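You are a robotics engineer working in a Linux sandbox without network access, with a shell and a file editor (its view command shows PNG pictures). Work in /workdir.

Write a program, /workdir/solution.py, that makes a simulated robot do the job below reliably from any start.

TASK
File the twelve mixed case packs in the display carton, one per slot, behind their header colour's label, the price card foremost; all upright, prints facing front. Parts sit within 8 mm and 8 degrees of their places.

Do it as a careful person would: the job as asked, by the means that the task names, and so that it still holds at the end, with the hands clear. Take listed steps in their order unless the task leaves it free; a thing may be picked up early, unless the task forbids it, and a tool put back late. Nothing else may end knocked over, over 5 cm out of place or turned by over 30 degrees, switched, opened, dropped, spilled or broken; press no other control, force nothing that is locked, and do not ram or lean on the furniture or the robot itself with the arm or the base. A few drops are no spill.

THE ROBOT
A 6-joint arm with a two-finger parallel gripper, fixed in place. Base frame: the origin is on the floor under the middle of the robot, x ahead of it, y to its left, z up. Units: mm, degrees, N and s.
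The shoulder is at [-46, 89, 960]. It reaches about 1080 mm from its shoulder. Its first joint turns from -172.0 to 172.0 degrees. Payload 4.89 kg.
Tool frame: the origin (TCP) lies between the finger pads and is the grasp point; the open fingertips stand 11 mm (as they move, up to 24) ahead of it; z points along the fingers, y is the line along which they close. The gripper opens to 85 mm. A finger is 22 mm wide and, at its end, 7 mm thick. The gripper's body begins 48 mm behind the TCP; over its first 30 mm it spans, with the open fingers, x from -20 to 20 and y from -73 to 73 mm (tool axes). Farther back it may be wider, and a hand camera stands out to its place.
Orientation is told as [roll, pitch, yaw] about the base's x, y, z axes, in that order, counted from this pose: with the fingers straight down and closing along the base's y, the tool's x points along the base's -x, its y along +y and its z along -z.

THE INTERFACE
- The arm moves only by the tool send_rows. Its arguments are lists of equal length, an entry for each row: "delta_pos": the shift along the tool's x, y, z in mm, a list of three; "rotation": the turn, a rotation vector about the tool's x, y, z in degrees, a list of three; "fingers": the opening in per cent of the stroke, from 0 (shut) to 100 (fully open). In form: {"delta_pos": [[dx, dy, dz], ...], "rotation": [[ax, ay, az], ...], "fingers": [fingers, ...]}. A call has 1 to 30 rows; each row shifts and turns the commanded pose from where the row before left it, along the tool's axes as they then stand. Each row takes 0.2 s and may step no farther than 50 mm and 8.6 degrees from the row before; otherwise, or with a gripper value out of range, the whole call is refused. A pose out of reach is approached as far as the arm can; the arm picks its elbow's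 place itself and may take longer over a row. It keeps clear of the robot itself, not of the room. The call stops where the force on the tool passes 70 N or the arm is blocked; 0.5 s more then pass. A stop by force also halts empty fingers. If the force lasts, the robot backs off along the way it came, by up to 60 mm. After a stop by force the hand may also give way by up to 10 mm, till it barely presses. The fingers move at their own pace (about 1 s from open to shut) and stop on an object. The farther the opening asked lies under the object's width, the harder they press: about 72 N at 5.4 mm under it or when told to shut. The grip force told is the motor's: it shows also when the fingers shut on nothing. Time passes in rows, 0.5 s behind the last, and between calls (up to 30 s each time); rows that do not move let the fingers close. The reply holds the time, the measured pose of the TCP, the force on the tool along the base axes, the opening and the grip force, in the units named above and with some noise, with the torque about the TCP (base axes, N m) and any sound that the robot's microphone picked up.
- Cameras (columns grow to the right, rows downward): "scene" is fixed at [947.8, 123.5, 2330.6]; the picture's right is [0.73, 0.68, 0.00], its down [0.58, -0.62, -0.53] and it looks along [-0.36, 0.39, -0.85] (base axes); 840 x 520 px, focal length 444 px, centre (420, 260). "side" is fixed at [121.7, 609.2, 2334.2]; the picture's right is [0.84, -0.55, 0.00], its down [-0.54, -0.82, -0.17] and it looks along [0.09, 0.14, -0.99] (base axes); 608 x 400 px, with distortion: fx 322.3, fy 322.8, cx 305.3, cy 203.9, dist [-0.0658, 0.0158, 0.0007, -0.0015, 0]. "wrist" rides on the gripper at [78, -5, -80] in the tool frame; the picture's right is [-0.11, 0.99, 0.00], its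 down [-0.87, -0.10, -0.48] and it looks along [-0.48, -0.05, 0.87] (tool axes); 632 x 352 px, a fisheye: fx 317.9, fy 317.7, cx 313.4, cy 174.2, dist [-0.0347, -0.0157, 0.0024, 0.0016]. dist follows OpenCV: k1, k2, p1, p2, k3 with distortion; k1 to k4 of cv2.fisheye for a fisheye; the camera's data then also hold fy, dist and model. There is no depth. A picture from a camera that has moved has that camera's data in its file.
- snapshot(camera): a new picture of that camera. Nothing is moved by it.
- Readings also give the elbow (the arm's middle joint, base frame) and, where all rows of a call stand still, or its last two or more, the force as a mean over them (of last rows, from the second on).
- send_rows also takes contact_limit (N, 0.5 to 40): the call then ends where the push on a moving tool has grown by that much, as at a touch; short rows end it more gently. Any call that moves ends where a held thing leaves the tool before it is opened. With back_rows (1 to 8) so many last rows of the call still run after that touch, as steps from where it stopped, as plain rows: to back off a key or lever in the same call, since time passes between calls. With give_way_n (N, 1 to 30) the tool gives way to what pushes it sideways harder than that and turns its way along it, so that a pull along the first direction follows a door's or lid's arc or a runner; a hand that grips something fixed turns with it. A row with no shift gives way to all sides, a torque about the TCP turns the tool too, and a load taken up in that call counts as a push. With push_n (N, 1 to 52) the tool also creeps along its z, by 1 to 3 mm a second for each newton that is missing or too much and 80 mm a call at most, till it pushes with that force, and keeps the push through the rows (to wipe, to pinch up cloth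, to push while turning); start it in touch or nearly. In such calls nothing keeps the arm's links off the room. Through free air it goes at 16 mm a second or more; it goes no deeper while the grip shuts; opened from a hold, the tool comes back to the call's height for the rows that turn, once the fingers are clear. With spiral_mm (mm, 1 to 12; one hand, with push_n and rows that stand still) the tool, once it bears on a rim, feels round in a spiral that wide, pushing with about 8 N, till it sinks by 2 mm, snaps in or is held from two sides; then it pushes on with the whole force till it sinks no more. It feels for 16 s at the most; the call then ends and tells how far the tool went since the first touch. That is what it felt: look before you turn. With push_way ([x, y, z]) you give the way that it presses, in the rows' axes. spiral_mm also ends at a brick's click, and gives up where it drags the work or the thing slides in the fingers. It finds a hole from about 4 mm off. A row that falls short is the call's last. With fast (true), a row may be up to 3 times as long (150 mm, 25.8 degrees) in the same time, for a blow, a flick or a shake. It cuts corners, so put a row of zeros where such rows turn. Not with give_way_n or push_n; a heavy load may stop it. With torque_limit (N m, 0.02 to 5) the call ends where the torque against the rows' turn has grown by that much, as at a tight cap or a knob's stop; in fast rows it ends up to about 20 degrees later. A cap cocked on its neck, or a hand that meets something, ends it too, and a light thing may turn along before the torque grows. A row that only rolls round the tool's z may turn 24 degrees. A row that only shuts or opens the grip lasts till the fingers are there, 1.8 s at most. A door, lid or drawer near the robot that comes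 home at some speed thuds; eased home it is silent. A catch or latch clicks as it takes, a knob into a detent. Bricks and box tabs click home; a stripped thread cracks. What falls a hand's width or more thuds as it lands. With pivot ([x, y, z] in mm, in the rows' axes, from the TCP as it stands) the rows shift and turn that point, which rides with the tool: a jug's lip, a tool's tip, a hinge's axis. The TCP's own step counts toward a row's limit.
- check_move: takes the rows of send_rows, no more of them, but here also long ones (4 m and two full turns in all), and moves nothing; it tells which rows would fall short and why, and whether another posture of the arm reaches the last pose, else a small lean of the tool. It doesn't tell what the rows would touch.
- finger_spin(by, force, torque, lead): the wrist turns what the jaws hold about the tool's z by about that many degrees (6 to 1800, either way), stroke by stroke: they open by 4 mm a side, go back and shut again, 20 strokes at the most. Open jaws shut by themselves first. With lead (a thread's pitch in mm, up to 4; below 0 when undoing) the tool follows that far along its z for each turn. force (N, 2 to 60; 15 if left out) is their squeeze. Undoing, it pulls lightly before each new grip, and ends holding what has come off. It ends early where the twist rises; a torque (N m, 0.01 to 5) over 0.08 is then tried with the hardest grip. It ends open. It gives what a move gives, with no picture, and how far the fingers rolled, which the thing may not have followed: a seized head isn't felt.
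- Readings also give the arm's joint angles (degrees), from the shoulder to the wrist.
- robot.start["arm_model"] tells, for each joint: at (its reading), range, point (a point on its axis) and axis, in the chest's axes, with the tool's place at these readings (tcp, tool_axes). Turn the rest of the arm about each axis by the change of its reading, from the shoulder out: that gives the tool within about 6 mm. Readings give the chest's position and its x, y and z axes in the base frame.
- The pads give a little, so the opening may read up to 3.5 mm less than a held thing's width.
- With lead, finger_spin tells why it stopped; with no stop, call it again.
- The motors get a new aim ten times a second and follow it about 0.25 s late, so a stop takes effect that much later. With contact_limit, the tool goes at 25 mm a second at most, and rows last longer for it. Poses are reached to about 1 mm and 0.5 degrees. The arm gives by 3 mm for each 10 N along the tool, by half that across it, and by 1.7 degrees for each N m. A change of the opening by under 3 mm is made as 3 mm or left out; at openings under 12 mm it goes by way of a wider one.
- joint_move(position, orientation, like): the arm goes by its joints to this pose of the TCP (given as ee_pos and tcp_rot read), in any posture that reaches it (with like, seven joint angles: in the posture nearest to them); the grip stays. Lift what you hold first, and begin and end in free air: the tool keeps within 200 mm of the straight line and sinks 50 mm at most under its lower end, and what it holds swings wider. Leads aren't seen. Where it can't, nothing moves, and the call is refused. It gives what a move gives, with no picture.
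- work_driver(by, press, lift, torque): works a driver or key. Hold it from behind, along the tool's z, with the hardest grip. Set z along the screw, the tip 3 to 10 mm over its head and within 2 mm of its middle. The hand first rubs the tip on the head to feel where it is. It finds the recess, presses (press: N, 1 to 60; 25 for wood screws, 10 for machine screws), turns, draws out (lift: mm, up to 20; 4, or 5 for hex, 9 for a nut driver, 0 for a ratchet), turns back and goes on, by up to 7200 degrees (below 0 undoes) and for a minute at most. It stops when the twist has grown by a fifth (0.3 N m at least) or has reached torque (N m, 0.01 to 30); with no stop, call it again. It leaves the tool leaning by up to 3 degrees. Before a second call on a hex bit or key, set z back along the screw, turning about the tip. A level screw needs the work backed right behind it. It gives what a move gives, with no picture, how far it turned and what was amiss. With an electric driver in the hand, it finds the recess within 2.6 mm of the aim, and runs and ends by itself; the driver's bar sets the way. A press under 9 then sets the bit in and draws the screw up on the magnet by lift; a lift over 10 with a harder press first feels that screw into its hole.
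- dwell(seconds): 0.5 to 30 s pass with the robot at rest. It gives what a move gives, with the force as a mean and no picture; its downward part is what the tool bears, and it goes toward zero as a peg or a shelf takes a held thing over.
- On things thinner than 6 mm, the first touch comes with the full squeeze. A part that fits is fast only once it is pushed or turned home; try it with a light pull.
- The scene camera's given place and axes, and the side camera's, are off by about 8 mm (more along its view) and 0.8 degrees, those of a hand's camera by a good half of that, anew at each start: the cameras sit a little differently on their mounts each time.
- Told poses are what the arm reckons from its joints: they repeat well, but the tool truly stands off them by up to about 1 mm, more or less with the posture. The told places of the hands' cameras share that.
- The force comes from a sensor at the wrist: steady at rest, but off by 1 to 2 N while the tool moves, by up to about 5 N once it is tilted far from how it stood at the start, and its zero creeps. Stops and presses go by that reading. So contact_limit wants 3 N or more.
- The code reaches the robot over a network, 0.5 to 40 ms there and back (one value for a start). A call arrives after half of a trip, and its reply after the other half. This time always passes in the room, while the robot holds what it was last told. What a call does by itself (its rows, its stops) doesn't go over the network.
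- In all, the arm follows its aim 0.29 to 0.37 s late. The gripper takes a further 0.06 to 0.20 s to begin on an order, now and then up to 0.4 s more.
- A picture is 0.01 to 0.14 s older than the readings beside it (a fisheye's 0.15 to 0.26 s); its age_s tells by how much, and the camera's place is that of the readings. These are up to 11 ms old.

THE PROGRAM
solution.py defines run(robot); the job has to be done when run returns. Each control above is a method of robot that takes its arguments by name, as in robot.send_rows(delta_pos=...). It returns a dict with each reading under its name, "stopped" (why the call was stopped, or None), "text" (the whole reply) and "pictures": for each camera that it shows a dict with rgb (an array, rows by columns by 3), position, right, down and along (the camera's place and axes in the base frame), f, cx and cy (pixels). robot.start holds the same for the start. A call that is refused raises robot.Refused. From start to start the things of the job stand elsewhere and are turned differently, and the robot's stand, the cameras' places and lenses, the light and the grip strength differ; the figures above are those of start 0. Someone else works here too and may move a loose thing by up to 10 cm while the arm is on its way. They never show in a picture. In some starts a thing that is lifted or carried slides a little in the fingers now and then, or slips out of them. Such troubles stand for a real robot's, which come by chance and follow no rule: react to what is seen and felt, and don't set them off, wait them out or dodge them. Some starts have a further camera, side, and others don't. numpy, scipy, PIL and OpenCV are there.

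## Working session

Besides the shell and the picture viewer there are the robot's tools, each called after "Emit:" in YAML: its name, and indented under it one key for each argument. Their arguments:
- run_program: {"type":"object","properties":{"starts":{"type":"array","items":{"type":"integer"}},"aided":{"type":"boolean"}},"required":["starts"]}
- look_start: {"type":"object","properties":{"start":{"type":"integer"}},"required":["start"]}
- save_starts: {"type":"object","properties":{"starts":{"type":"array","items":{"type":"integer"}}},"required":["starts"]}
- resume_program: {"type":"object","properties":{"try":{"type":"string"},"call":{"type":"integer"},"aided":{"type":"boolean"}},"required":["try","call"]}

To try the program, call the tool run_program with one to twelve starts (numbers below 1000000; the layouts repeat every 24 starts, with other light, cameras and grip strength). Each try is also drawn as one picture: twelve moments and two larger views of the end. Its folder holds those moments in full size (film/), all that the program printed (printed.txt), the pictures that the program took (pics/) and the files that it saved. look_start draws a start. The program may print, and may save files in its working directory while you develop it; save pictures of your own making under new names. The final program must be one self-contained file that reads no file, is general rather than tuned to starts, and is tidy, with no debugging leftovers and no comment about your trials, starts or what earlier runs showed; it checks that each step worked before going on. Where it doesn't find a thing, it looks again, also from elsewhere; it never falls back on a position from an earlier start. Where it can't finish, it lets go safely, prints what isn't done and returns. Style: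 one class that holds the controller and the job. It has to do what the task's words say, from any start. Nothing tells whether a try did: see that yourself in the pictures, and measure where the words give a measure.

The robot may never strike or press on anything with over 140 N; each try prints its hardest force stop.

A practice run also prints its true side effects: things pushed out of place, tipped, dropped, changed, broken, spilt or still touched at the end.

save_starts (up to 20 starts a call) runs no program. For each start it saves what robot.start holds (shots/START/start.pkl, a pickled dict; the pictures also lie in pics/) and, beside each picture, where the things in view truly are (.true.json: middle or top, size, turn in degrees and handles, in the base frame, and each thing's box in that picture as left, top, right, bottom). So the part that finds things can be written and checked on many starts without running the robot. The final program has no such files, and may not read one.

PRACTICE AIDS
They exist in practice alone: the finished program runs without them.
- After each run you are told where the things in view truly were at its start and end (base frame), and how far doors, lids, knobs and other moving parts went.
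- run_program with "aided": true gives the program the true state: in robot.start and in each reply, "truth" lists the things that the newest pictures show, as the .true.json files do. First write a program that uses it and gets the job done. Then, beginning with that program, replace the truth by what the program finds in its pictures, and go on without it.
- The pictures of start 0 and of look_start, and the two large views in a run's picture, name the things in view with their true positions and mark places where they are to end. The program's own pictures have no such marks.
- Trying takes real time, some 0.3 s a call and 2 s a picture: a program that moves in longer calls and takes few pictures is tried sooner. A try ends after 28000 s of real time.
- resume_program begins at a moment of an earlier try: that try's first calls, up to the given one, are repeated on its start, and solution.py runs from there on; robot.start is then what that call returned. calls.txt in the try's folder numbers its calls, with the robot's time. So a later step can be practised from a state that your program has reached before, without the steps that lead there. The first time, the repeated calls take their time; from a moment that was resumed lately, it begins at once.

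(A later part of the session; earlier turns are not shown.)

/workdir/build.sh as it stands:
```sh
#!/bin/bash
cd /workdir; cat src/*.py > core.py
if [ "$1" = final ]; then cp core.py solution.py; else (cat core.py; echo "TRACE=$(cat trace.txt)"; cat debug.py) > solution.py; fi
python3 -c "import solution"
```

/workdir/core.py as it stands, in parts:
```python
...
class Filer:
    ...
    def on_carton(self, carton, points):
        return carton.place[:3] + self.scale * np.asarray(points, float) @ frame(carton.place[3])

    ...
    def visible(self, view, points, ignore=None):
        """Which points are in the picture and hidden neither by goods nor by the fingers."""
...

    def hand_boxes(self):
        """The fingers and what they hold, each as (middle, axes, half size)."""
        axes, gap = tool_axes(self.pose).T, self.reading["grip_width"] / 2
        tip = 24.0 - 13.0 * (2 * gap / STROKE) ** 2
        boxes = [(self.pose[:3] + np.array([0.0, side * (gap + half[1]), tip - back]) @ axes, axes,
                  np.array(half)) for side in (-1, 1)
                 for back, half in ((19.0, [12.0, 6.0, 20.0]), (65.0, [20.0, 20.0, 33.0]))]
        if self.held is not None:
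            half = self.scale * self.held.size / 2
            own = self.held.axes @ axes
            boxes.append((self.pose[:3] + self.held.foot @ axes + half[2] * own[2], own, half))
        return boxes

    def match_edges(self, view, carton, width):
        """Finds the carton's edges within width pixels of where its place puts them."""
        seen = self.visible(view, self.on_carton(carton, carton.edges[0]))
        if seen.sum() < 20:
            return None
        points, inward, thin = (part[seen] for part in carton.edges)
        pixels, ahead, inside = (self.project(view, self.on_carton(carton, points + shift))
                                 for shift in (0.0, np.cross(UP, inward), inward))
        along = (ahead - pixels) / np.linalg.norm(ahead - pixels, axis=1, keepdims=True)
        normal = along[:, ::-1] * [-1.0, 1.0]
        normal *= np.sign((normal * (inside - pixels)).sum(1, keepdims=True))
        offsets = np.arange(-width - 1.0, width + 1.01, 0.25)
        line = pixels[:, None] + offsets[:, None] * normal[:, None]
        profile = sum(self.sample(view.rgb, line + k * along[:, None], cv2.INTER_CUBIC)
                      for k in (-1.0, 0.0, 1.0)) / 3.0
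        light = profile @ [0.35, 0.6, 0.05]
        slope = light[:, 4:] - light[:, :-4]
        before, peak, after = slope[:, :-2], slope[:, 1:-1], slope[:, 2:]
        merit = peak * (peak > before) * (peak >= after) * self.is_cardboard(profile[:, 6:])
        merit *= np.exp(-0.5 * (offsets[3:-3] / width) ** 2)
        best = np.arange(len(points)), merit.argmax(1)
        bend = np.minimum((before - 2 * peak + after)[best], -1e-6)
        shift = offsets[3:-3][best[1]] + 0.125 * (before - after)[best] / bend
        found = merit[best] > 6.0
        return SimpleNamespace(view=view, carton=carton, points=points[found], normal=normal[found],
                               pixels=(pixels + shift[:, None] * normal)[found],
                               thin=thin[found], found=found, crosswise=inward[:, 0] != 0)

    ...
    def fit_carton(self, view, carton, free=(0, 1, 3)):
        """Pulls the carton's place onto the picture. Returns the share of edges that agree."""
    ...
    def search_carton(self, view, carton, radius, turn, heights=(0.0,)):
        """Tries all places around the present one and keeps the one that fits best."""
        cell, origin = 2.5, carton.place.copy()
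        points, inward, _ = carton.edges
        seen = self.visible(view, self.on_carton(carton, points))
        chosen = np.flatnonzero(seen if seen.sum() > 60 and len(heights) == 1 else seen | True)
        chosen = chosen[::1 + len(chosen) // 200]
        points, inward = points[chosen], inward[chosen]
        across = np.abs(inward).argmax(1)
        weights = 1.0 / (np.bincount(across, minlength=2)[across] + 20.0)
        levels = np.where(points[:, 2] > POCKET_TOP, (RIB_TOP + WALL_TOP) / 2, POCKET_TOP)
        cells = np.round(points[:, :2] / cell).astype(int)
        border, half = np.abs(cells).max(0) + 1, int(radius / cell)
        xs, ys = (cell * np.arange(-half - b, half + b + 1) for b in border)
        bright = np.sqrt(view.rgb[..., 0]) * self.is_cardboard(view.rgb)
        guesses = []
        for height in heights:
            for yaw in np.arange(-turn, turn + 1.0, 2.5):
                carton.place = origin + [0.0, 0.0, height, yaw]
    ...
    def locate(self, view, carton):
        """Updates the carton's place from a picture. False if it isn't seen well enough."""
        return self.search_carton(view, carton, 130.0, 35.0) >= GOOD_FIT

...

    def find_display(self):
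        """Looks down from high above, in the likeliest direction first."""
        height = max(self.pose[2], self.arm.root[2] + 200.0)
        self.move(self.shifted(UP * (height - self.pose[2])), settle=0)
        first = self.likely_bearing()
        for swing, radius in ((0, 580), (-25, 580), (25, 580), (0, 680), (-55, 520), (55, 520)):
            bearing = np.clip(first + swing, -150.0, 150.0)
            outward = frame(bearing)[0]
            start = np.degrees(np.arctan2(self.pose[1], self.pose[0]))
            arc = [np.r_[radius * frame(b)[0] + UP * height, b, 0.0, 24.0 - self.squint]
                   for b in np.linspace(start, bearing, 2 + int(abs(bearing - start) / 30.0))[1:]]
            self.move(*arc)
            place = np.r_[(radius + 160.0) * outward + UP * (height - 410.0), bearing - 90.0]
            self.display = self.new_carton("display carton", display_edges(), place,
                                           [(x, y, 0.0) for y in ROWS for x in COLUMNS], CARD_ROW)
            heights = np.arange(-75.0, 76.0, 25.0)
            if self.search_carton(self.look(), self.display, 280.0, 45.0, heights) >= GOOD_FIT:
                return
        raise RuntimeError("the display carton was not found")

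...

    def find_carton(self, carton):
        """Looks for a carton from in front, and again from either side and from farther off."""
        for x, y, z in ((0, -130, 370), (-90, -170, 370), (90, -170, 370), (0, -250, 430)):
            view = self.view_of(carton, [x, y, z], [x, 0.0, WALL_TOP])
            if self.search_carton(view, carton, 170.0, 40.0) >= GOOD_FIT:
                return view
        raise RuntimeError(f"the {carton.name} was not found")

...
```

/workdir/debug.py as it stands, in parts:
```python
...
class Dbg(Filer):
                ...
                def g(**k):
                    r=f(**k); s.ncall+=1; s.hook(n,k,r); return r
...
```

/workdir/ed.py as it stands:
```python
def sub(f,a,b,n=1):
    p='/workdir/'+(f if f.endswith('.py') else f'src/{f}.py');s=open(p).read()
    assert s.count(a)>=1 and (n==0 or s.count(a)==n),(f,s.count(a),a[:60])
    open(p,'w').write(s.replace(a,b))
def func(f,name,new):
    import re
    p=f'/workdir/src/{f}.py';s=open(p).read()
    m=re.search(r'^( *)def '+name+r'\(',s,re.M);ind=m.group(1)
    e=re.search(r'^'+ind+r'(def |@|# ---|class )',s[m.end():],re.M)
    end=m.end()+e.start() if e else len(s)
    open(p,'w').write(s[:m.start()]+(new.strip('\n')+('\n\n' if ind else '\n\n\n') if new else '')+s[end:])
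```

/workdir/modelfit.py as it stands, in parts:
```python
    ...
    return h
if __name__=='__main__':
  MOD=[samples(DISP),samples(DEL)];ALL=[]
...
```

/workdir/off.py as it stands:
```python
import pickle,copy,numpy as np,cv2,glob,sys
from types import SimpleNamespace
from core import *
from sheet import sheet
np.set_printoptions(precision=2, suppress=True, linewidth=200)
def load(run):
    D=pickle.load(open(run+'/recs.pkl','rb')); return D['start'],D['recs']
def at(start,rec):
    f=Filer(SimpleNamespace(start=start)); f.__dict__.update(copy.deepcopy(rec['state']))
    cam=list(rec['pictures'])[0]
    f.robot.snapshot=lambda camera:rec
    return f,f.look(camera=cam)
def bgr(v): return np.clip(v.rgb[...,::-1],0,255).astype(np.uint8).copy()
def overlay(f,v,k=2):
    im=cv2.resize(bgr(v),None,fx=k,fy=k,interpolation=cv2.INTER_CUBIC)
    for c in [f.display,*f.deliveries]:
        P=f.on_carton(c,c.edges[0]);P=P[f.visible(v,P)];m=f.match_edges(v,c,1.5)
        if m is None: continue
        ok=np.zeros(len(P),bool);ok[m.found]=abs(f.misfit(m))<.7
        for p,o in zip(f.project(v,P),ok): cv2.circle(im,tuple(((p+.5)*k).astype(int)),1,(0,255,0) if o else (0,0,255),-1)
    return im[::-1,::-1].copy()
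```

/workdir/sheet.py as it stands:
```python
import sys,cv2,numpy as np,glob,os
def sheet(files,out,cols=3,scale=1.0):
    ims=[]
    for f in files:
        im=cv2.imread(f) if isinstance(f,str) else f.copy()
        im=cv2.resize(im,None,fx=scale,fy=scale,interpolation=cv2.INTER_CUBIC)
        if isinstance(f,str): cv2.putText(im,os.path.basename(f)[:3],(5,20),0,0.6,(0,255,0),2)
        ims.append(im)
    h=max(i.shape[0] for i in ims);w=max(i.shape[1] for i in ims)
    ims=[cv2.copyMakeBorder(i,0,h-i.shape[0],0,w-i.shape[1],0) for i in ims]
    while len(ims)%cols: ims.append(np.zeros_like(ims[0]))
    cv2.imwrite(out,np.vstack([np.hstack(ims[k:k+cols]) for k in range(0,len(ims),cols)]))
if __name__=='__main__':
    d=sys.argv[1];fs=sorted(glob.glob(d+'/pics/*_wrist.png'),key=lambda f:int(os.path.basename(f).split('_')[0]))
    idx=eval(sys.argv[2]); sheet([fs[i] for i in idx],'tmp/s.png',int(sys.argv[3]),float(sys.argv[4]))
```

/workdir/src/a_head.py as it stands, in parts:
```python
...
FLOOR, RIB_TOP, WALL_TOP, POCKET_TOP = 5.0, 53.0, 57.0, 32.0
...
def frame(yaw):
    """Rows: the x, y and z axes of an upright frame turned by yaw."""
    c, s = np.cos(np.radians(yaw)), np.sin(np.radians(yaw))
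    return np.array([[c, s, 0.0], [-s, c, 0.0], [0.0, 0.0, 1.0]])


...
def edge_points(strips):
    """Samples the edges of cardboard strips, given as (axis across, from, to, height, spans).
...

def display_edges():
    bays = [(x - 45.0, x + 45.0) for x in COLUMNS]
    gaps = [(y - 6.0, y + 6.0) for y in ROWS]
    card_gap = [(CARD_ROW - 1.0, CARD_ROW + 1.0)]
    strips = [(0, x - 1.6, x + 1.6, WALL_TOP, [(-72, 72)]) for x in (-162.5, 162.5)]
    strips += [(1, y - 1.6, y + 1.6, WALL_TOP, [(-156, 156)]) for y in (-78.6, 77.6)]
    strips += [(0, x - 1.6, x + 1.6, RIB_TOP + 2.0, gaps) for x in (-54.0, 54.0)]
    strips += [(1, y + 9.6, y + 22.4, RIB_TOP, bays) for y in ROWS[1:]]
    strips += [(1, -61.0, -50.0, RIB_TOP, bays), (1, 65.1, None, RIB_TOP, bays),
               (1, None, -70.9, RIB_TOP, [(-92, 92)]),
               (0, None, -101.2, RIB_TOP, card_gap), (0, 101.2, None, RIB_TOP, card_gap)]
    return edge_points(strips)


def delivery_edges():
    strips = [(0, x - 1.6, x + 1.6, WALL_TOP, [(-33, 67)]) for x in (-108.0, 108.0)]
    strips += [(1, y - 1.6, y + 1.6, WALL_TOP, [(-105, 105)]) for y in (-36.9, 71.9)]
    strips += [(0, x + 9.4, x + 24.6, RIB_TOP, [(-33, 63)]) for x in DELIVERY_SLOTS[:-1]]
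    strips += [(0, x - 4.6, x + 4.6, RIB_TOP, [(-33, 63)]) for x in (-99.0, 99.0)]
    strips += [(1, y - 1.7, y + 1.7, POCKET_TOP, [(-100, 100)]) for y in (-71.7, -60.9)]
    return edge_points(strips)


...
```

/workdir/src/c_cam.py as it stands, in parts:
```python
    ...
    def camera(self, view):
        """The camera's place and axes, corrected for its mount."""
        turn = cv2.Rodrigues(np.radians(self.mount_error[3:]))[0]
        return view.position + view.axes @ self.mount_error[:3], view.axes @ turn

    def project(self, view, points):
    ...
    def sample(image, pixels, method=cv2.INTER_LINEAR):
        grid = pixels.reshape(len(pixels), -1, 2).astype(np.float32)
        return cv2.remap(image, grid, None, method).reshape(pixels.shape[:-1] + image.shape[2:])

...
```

View /workdir/tmp/s.png

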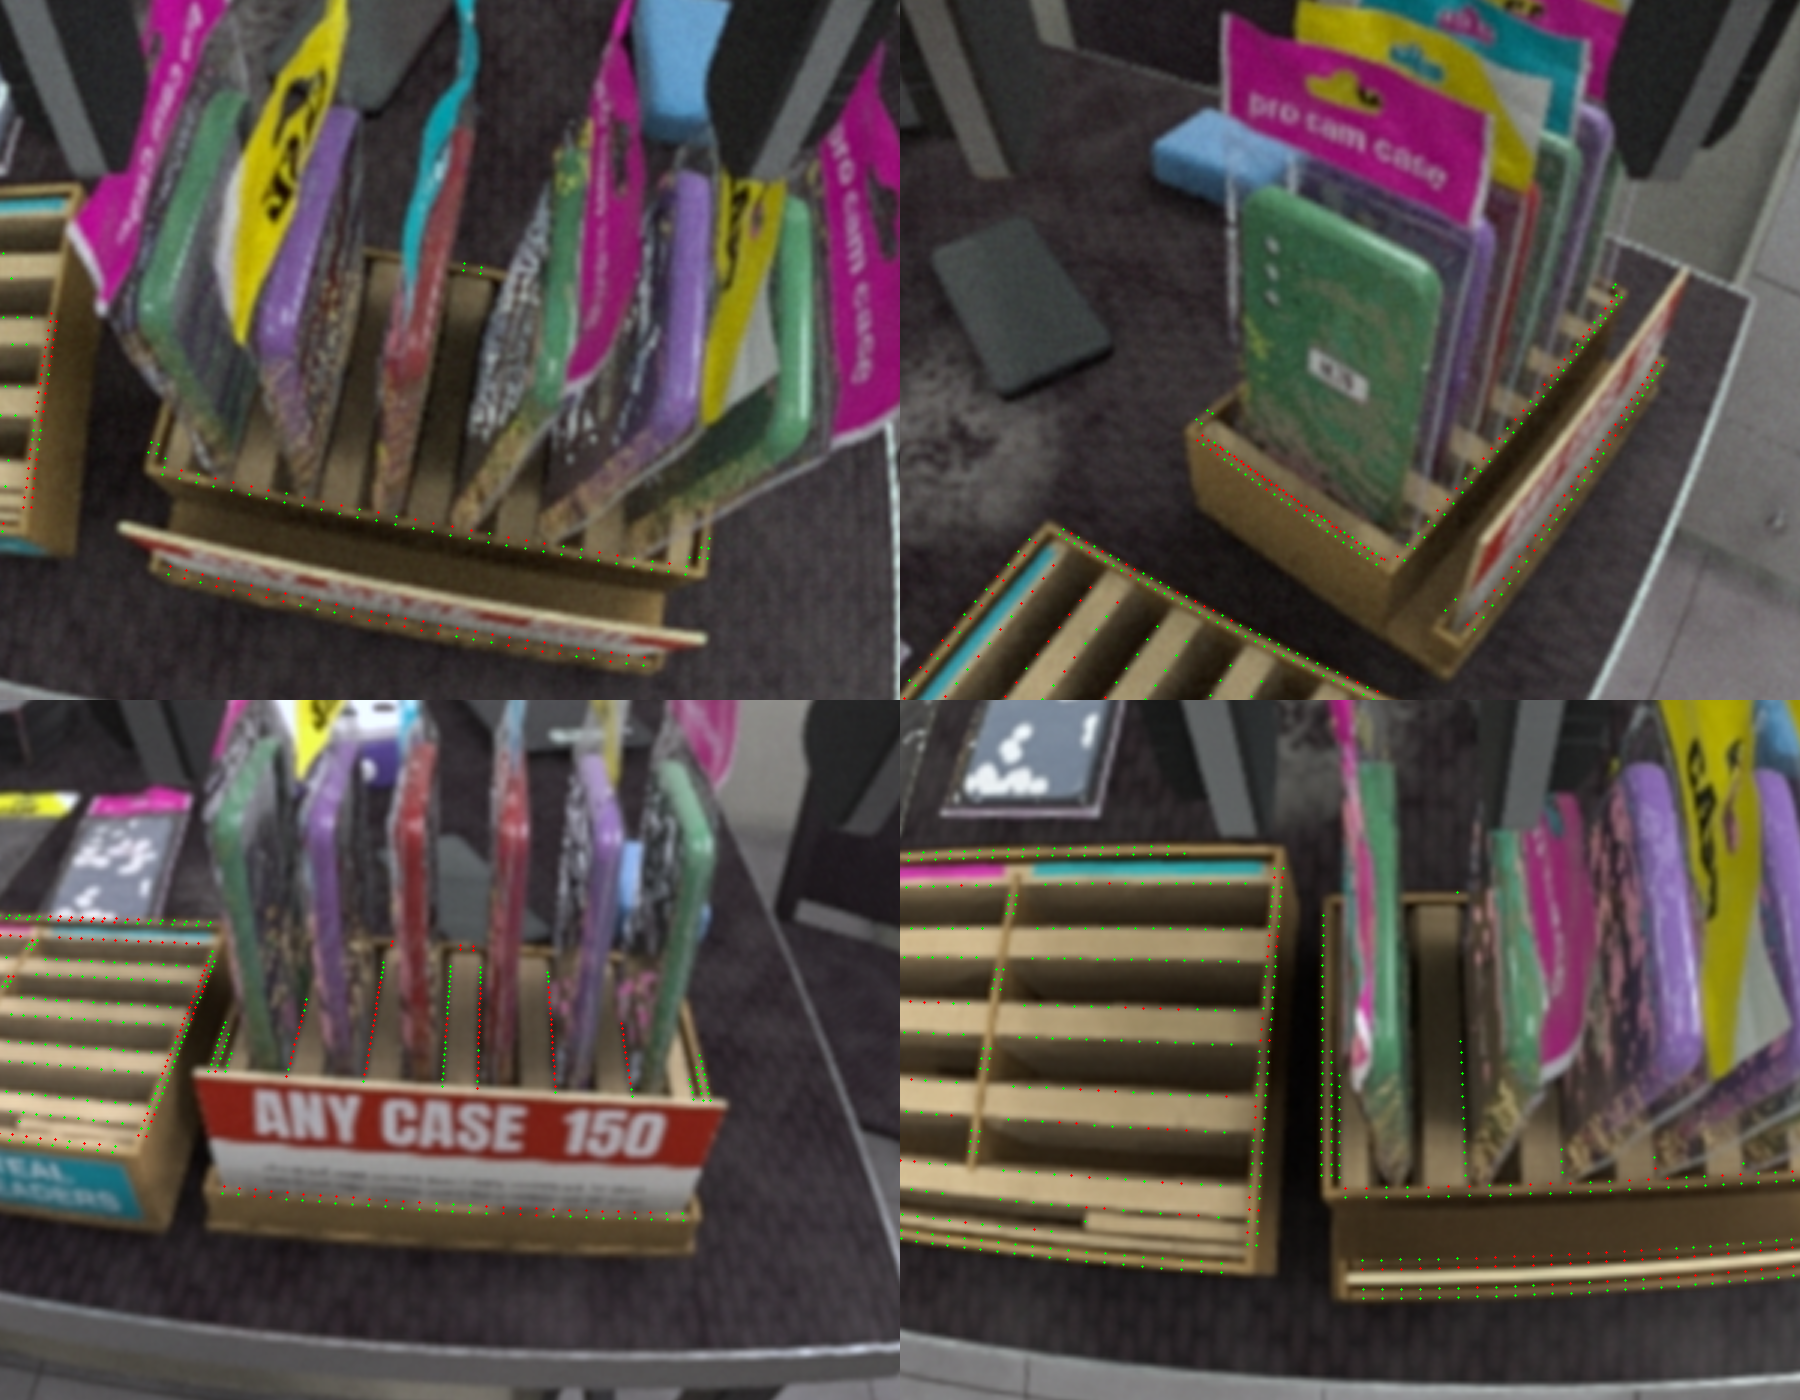

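```bash
cd /workdir && cat > t1.py <<'E'
from off import *
# profiles across candidate bottom edges
import collections
acc=collections.defaultdict(list)
for run in ['010_start0','010_start7','010_start8','008_start18','008_start4','010_start1','010_start2']:
    st,R=load('runs/'+run)
    for i,r in enumerate(R):
        if i<8 or 'wrist' not in r['pictures'] or i+1>=len(R): continue
        f,v=at(st,r); g,_=at(st,R[-1])
        if i==8: print([ (t['name'][:3],np.round(np.array(t['size'])/f.scale,1)) for t in r['truth'] if 'carton' in t['name']])
        for c,cg in zip([f.display,*f.deliveries],[g.display,*g.deliveries]):
            if np.hypot(*(f.pose[:2]-c.place[:2]))>260: continue
            if f.fit_carton(v,c)<.55: continue
            E={'dis':[('L',0,-164.1,(-70,70)),('R',0,164.1,(-70,70)),('F',1,-80.2,(-150,150))],'del':[('L',0,-109.6,(-30,65)),('R',0,109.6,(-30,65)),('F',1,-73.4,(-95,95)),('Lp',0,-104,(-70,-42)),('Rp',0,104,(-70,-42))]}[c.name[:3]]
            eye=frame(c.place[3])@(f.camera(v)[0]-c.place[:3])/f.scale
            for n,ax,o,(a,b) in E:
                if (eye[ax]-o)*np.sign(o)<30: continue
                d=np.arange(-7,7.1,.5); t=np.linspace(a,b,20)
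                P=np.zeros((20,len(d),3)); P[...,ax]=o+np.sign(o)*d; P[...,1-ax]=t[:,None]
                W=f.on_carton(c,P); ok=f.visible(v,W[:,14])
                if ok.sum()<10: continue
                L=np.median(f.sample(v.rgb,f.project(v,W))[ok]@[.35,.6,.05],0); s=L[:-2]-L[2:]
                acc[c.name[:3],n].append((d[1:-1][s.argmax()],s.max()))
for k,a in acc.items(): a=np.array(a); print(k,len(a),np.percentile(a[:,0],[10,25,50,75,90]),np.percentile(a[:,1],[10,50,90]))
E
python3 t1.py
```

```text
[('del', array([218.5, 146.7,  56.9])), ('dis', array([327.2, 158.6,  56.9]))]
[('del', array([218.2, 146.7,  56.8]))]
[('del', array([217.4, 146.6,  56.9])), ('dis', array([327.2, 158.6,  56.9]))]
[('del', array([218.8, 146.9,  56.8]))]
[('del', array([219.2, 147.4,  56.8])), ('dis', array([328.7, 159.4,  56.8]))]
[('del', array([218.4, 146.3,  56.9])), ('dis', array([327.1, 158.5,  56.9]))]
[('del', array([217.8, 146.6,  56.5])), ('dis', array([325.6, 158.1,  56.5]))]
('del', 'F') 91 [-4.5  -3.75 -0.5   0.5   1.  ] [10.68 16.78 29.11]
('del', 'L') 39 [-1.  -0.5  0.   0.   0.5] [ 3.3  13.66 22.4 ]
('del', 'Lp') 37 [-2.2  4.   4.5  5.   5.7] [11.68 17.59 33.25]
('dis', 'R') 21 [-6.5 -0.5  0.   0.   0.5] [ 4.93 15.77 36.02]
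('dis', 'F') 47 [-1.  -1.  -0.5 -0.5  0. ] [12.43 18.58 39.19]
('del', 'R') 23 [-1.9 -1.   0.   0.   0. ] [ 5.1   7.48 21.29]
('del', 'Rp') 26 [-5.5  -4.88  3.5   5.5   5.5 ] [11.11 14.58 22.62]
('dis', 'L') 12 [-0.5 -0.5 -0.5  0.   0. ] [10.4  13.25 24.18]
```

```bash
cd /workdir && cat > p.py <<'E'
from ed import *
sub('a_head','''               (0, None, -101.2, RIB_TOP, card_gap), (0, 101.2, None, RIB_TOP, card_gap)]
    return edge_points(strips)''','''               (0, None, -101.2, RIB_TOP, card_gap), (0, 101.2, None, RIB_TOP, card_gap)]
    return edge_points(strips + footprint(163.8, 79.6))''')
sub('a_head','''for y in (-71.7, -60.9)]
    return edge_points(strips)''','''for y in (-71.7, -60.9)]
    return edge_points(strips + footprint(109.3, 73.4))''')
sub('a_head','def display_edges():','''def footprint(x, y):
    sides, ends = [(3.0 - y, y - 3.0)], [(3.0 - x, x - 3.0)]
    return [(0, -x, None, 0.0, sides), (0, None, x, 0.0, sides), (1, -y, None, 0.0, ends)]


def display_edges():''')
sub('d_carton','''        seen = self.visible(view, self.on_carton(carton, carton.edges[0]))
''','''        seen = self.visible_edges(view, carton)
''')
sub('d_carton','''        seen = self.visible(view, self.on_carton(carton, points))
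''','''        seen = self.visible_edges(view, carton)
''')
sub('d_carton','''    def hand_boxes(self):''','''    def visible_edges(self, view, carton):
        points, inward, _ = carton.edges
        places = self.on_carton(carton, points)
        outside = ((places - self.camera(view)[0]) @ frame(carton.place[3]).T * inward).sum(1)
        return self.visible(view, places) & ((points[:, 2] > 0.0) | (outside > 30.0))

    def hand_boxes(self):''')
sub('d_carton','''(RIB_TOP + WALL_TOP) / 2, POCKET_TOP)''','''(RIB_TOP + WALL_TOP) / 2, points[:, 2])''')
E
python3 p.py && ./build.sh
cat > bench.py <<'E'
from off import *
import collections,re,multiprocessing as mp,time
def cases(run):
    st,R=load('runs/'+run); log=open('runs/'+run+'/log.txt').read(); out=[]
    rng=np.random.default_rng(1)
    for i,r in enumerate(R):
        m=re.search(rf'pic {i} .*\n(?:   held.*\n)?   search (\w+)',log)
        if not m or 'calib' in r['tag'] or 'find_display' in r['tag']: continue
        f,v=at(st,r)
        f.display.edges=display_edges()
        for c in f.deliveries: c.edges=delivery_edges()
        c=f.display if m[1]=='dis' else min(f.deliveries,key=lambda c:np.linalg.norm(c.place[:2]-f.pose[:2]-60*frame(f.pose[3])[0,:2]))
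        if 'survey' in r['tag']: c=f.deliveries[-1]
        T=[t for q in sorted(R,key=lambda q:abs(q['call']-r['call'])) for t in q['truth'] if t['name']==c.name and np.hypot(*(t['centre']-c.place[:3])[:2])<220][0]
        start=c.place.copy(); true=np.r_[T['centre'][:2],c.place[2],T['yaw']]
        c.place=true.copy(); q0=f.fit_carton(v,c); e0=frame(true[3])[:2,:2]@(c.place-true)[:2]
        res=[]
        for k in range(3):
            a=rng.uniform(0,7); c.place=start.copy() if k==0 else true+np.r_[np.array([np.cos(a),np.sin(a)])*rng.uniform(20,100),0,rng.uniform(-15,15)]
            ok=f.locate(v,c); good=np.abs(c.place-true).max()<4
            res.append('ok' if ok and good else 'WRONG' if ok else 'none')
        tag=r['tag'].replace('file_card>grasp','cgrasp').replace('file_card>',''); tag='find' if 'find_carton' in tag else tag
        out.append((tag+' '+m[1],q0,e0,res,run,i))
    return out
if __name__=='__main__':
    t=time.time(); A=sum(mp.Pool(2).map(cases,sys.argv[1:]),[]); G=collections.defaultdict(list)
    for a in A: G[a[0]].append(a)
    for k,g in G.items():
        print(k,len(g),'q',np.percentile([a[1] for a in g],[0,10,50]),'err',np.mean([a[2] for a in g],0),np.std([a[2] for a in g],0),dict(collections.Counter(a[3][0] for a in g)),dict(collections.Counter(x for a in g for x in a[3][1:])),[(a[4][:3]+a[4][9:],a[5]) for a in g if 'WRONG' in a[3]][:6])
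    print(time.time()-t)
E
python3 bench.py 010_start{0,1,2,4,5,6,7,8} 008_start{4,18}
```

```text
find del 45 q [0.44 0.53 0.71] err [0.14 0.43] [0.49 0.52] {'ok': 40, 'none': 4, 'WRONG': 1} {'ok': 76, 'WRONG': 1, 'none': 13} [('0101', 9), ('00818', 7)]
survey>fresh_view del 23 q [0.41 0.44 0.6 ] err [ 0.12 -0.35] [0.4  1.42] {'ok': 16, 'none': 7} {'ok': 31, 'none': 14, 'WRONG': 1} [('00818', 10)]
inspect>fresh_view del 60 q [0.43 0.48 0.73] err [0.38 0.17] [0.58 0.44] {'ok': 51, 'none': 9} {'ok': 99, 'none': 21} []
grasp>fresh_view del 44 q [0.65 0.7  0.83] err [0.09 0.2 ] [0.39 0.31] {'ok': 44} {'ok': 86, 'WRONG': 2} [('0100', 41), ('0084', 14)]
insert dis 52 q [0.56 0.79 0.87] err [0.19 0.26] [0.4  0.37] {'ok': 52} {'ok': 92, 'WRONG': 2, 'none': 10} [('0100', 33), ('0100', 56)]
fresh_view dis 44 q [0.74 0.82 0.88] err [0.32 0.42] [0.33 0.31] {'ok': 44} {'ok': 88} []
cgrasp>fresh_view del 4 q [0.7  0.7  0.75] err [0.27 0.38] [0.49 0.23] {'ok': 4} {'ok': 8} []
180.79685068130493
```

```bash
cd /workdir && cat > slides.py <<'E'
import sys,re,numpy as np
for run in sys.argv[1:]:
    L=open(run+'/log.txt').read().split('\n'); out=[]; prev=None; n=0; tries=0
    for a,l in zip(L,L[1:]):
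        m=re.match(r'\s+held err \[(.*)\] tilt (\d+)',l)
        if m:
            e=np.array(m[1].split(),float); tag=a.split()[-1].split('>')[-1]
            if tag=='grasp': n+=1
            if (np.abs(e).max()>2.2 if tag=='grasp' else prev is not None and np.abs(e-prev).max()>1.8): out.append(f'{n}:{a.split()[0]} {tag} {e} t{m[2]}')
            prev=e
    print(run,n,out)
E
python3 slides.py runs/010_start{0,7,8} runs/008*; awk '/#34 /,/#43 /' runs/010_start8/log.txt | cut -c1-170
cat > t1.py <<'E'
from off import *
ims=[]
st,R=load('runs/010_start0')
for i,r in enumerate(R):
    if r['tag'].startswith('file_card') or i in (2,4):
        f,v=at(st,r); ims.append(bgr(v)[::-1,::-1]); print(i,r['tag'])
sheet(ims,'tmp/s.png',3,1)
E
python3 t1.py
```

```text
runs/010_start0 13 []
runs/010_start7 13 []
runs/010_start8 11 ['1:#36 insert [ 0.7  0.6 -4.4] t0', '11:#268 73 [  0.3   5.8 -65.3] t3']
runs/008_start18 5 []
runs/008_start4 4 ['3:#84 insert [-0.5 -0.2 -3.3] t0', '4:#107 insert [ 2.3 -0.4  0.9] t1']
#34 pic 14 carry
   held err [ 0.3 -0.2  0.2] tilt 0 yaw -180
  #35 mv carry 66.5 [665.8, 533.6, 1050.2] [0.2, -0.2, 140.7] [-1.1, -0.7, 0.0] 1.9 
   -> carry [(-85.0, 17.5, None), (108.0, 55.5, 'teal')] True
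#36 pic 15 insert
   held err [ 0.7  0.6 -4.4] tilt 0 yaw -180
   search dis 0.9 moved [-0.7 -0.3  0.   0. ] err [ 0.2  0.2 -0.8 -0. ] 2nd 0.74
  #37 mv insert 68.4 [664.7, 533.1, 1045.9] [0.0, -0.6, 141.2] [0.3, -0.2, 0.2] 1.9 
  #38 mv trim 69.7 [664.7, 533.1, 1045.8] [0.0, -0.6, 141.2] [0.1, -0.2, 0.3] 1.9 
  #39 mv trim 71.0 [665.2, 532.0, 1044.7] [0.0, -0.6, 141.2] [-0.8, -0.5, 0.6] 1.9 
  #40 mv trim 72.3 [665.9, 532.7, 1045.5] [0.0, -0.6, 141.2] [-0.2, -0.8, 0.5] 1.9 
  #41 mv insert 78.4 [665.5, 532.2, 1024.4] [0.0, -0.6, 141.2] [0.1, -0.2, -0.1] 1.9 
  #42 mv insert 83.1 [665.6, 532.8, 989.4] [0.0, -0.6, 141.2] [-0.6, -0.6, 1.3] 1.9 ['stopped in row 21: the force on the tool changed by as much as was ask']
   -> insert [(108.0, 55.5, 'teal')] True
  #43 mv set_fingers 84.6 [665.6, 532.7, 989.4] [0.0, -0.6, 141.2] [-0.4, -0.8, 1.1] 16.1 
2 survey>calibrate>calibrate
4 survey>calibrate>calibrate
35 file_card>grasp>fresh_view
36 file_card>grasp
37 file_card>carry
38 file_card>insert
39 file_card>fresh_view
```

View /workdir/tmp/s.png

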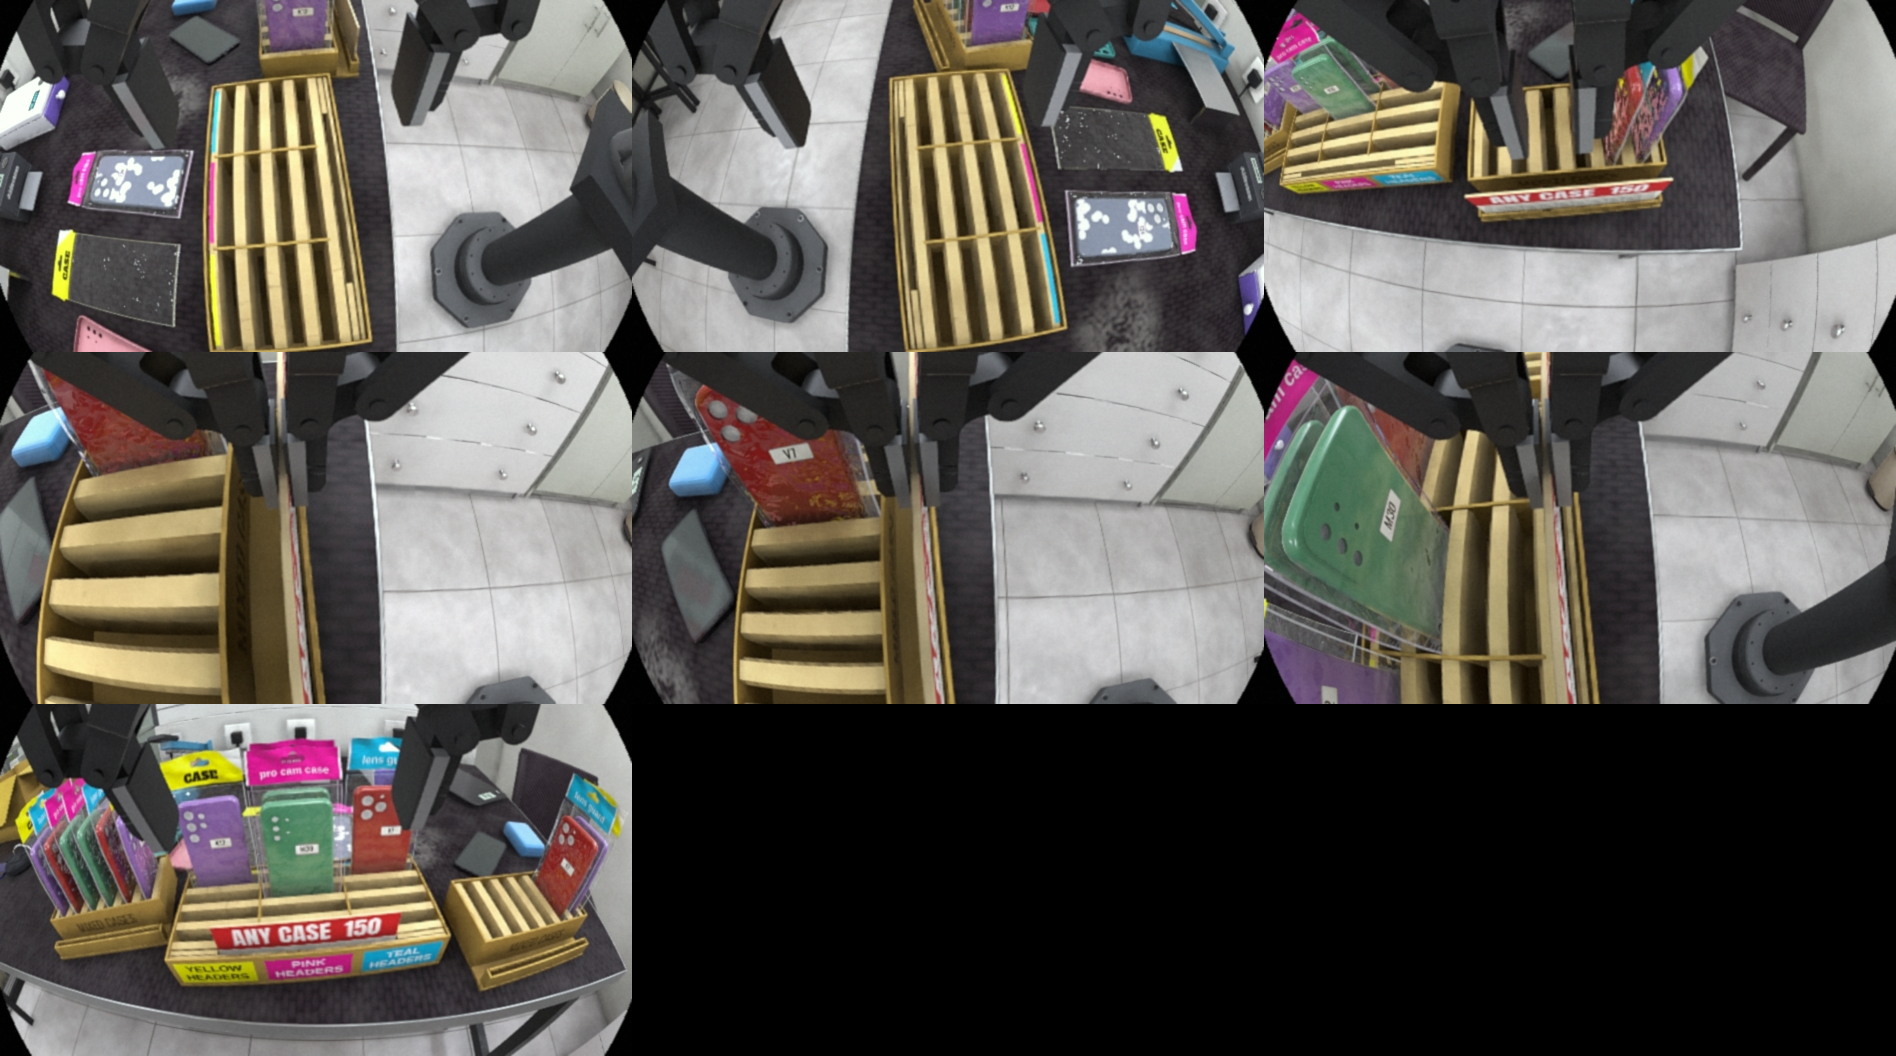

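```bash
cd /workdir && cat > moved.py <<'E'
import pickle,sys,numpy as np,collections
for run in sys.argv[1:]:
    D=pickle.load(open(run+'/recs.pkl','rb')); seen=collections.defaultdict(list)
    for r in [dict(call=0,truth=D['start'].get('truth'))]+D['recs']:
        for t in r['truth'] or []:
            if 'topped case' in t['name'] or 'price' in t['name']: continue
            c=np.array(t.get('centre',t.get('top')))
            for s in seen[t['name']]:
                if np.linalg.norm(s[0]-c)<4: s[2]=r['call']; break
            else: seen[t['name']].append([c,r['call'],r['call']])
    print(run,{k:[(s[0][:2].astype(int).tolist(),s[1],s[2]) for s in v] for k,v in seen.items() if any(b[1]>a[2] for a in v for b in v)})
E
python3 moved.py runs/010* runs/008*
cat > stats.py <<'E'
import sys,re,numpy as np
T=''.join(open(r+'/log.txt').read() for r in sys.argv[1:])
S=np.sort([[float(x) for x in m] for m in re.findall(r"shares \[(?:'inspect'|)\] {'yellow': (\S+), 'teal': (\S+), 'pink': (\S+)}",T)],1)
print(len(S),'best',np.sort(S[:,2])[:8],'second',np.sort(S[:,1])[-8:])
print('printed',np.sort([round(float(x),2) for x in re.findall(r"read_pack .*float64\(([^)]+)\)",T)])[:40])
print('card',np.sort([round(float(x),2) for x in re.findall(r"card_share .*\] (\S+)",T)]))
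E
python3 stats.py runs/010* runs/008*; for r in runs/010_start{0,7,8}; do grep -c "pic .* insert" $r/log.txt; done
```

```text
runs/010_start0 {}
runs/010_start1 {}
runs/010_start2 {}
runs/010_start4 {}
runs/010_start5 {}
runs/010_start6 {}
runs/010_start7 {}
runs/010_start8 {}
runs/008_start18 {}
runs/008_start4 {}
83 best [0.26 0.6  0.64 0.68 0.7  0.7  0.71 0.72] second [0.03 0.04 0.04 0.04 0.05 0.05 0.05 0.05]
printed [0.   0.71 0.74 0.77 0.77 0.77 0.77 0.78 0.78 0.78 0.78 0.78 0.79 0.79
 0.79 0.79 0.79 0.79 0.79 0.79 0.79 0.8  0.8  0.8  0.8  0.8  0.8  0.81
 0.81 0.81 0.81 0.82 0.83 0.83 0.83 0.83 0.83 0.83 0.83 0.83]
card [0.   0.   0.   0.   0.   0.   0.   0.   0.   0.   0.37 0.37 0.4  0.4
 0.42 0.42 0.45 0.46 0.46 0.5  0.51 0.51 0.62]
12
12
9
```

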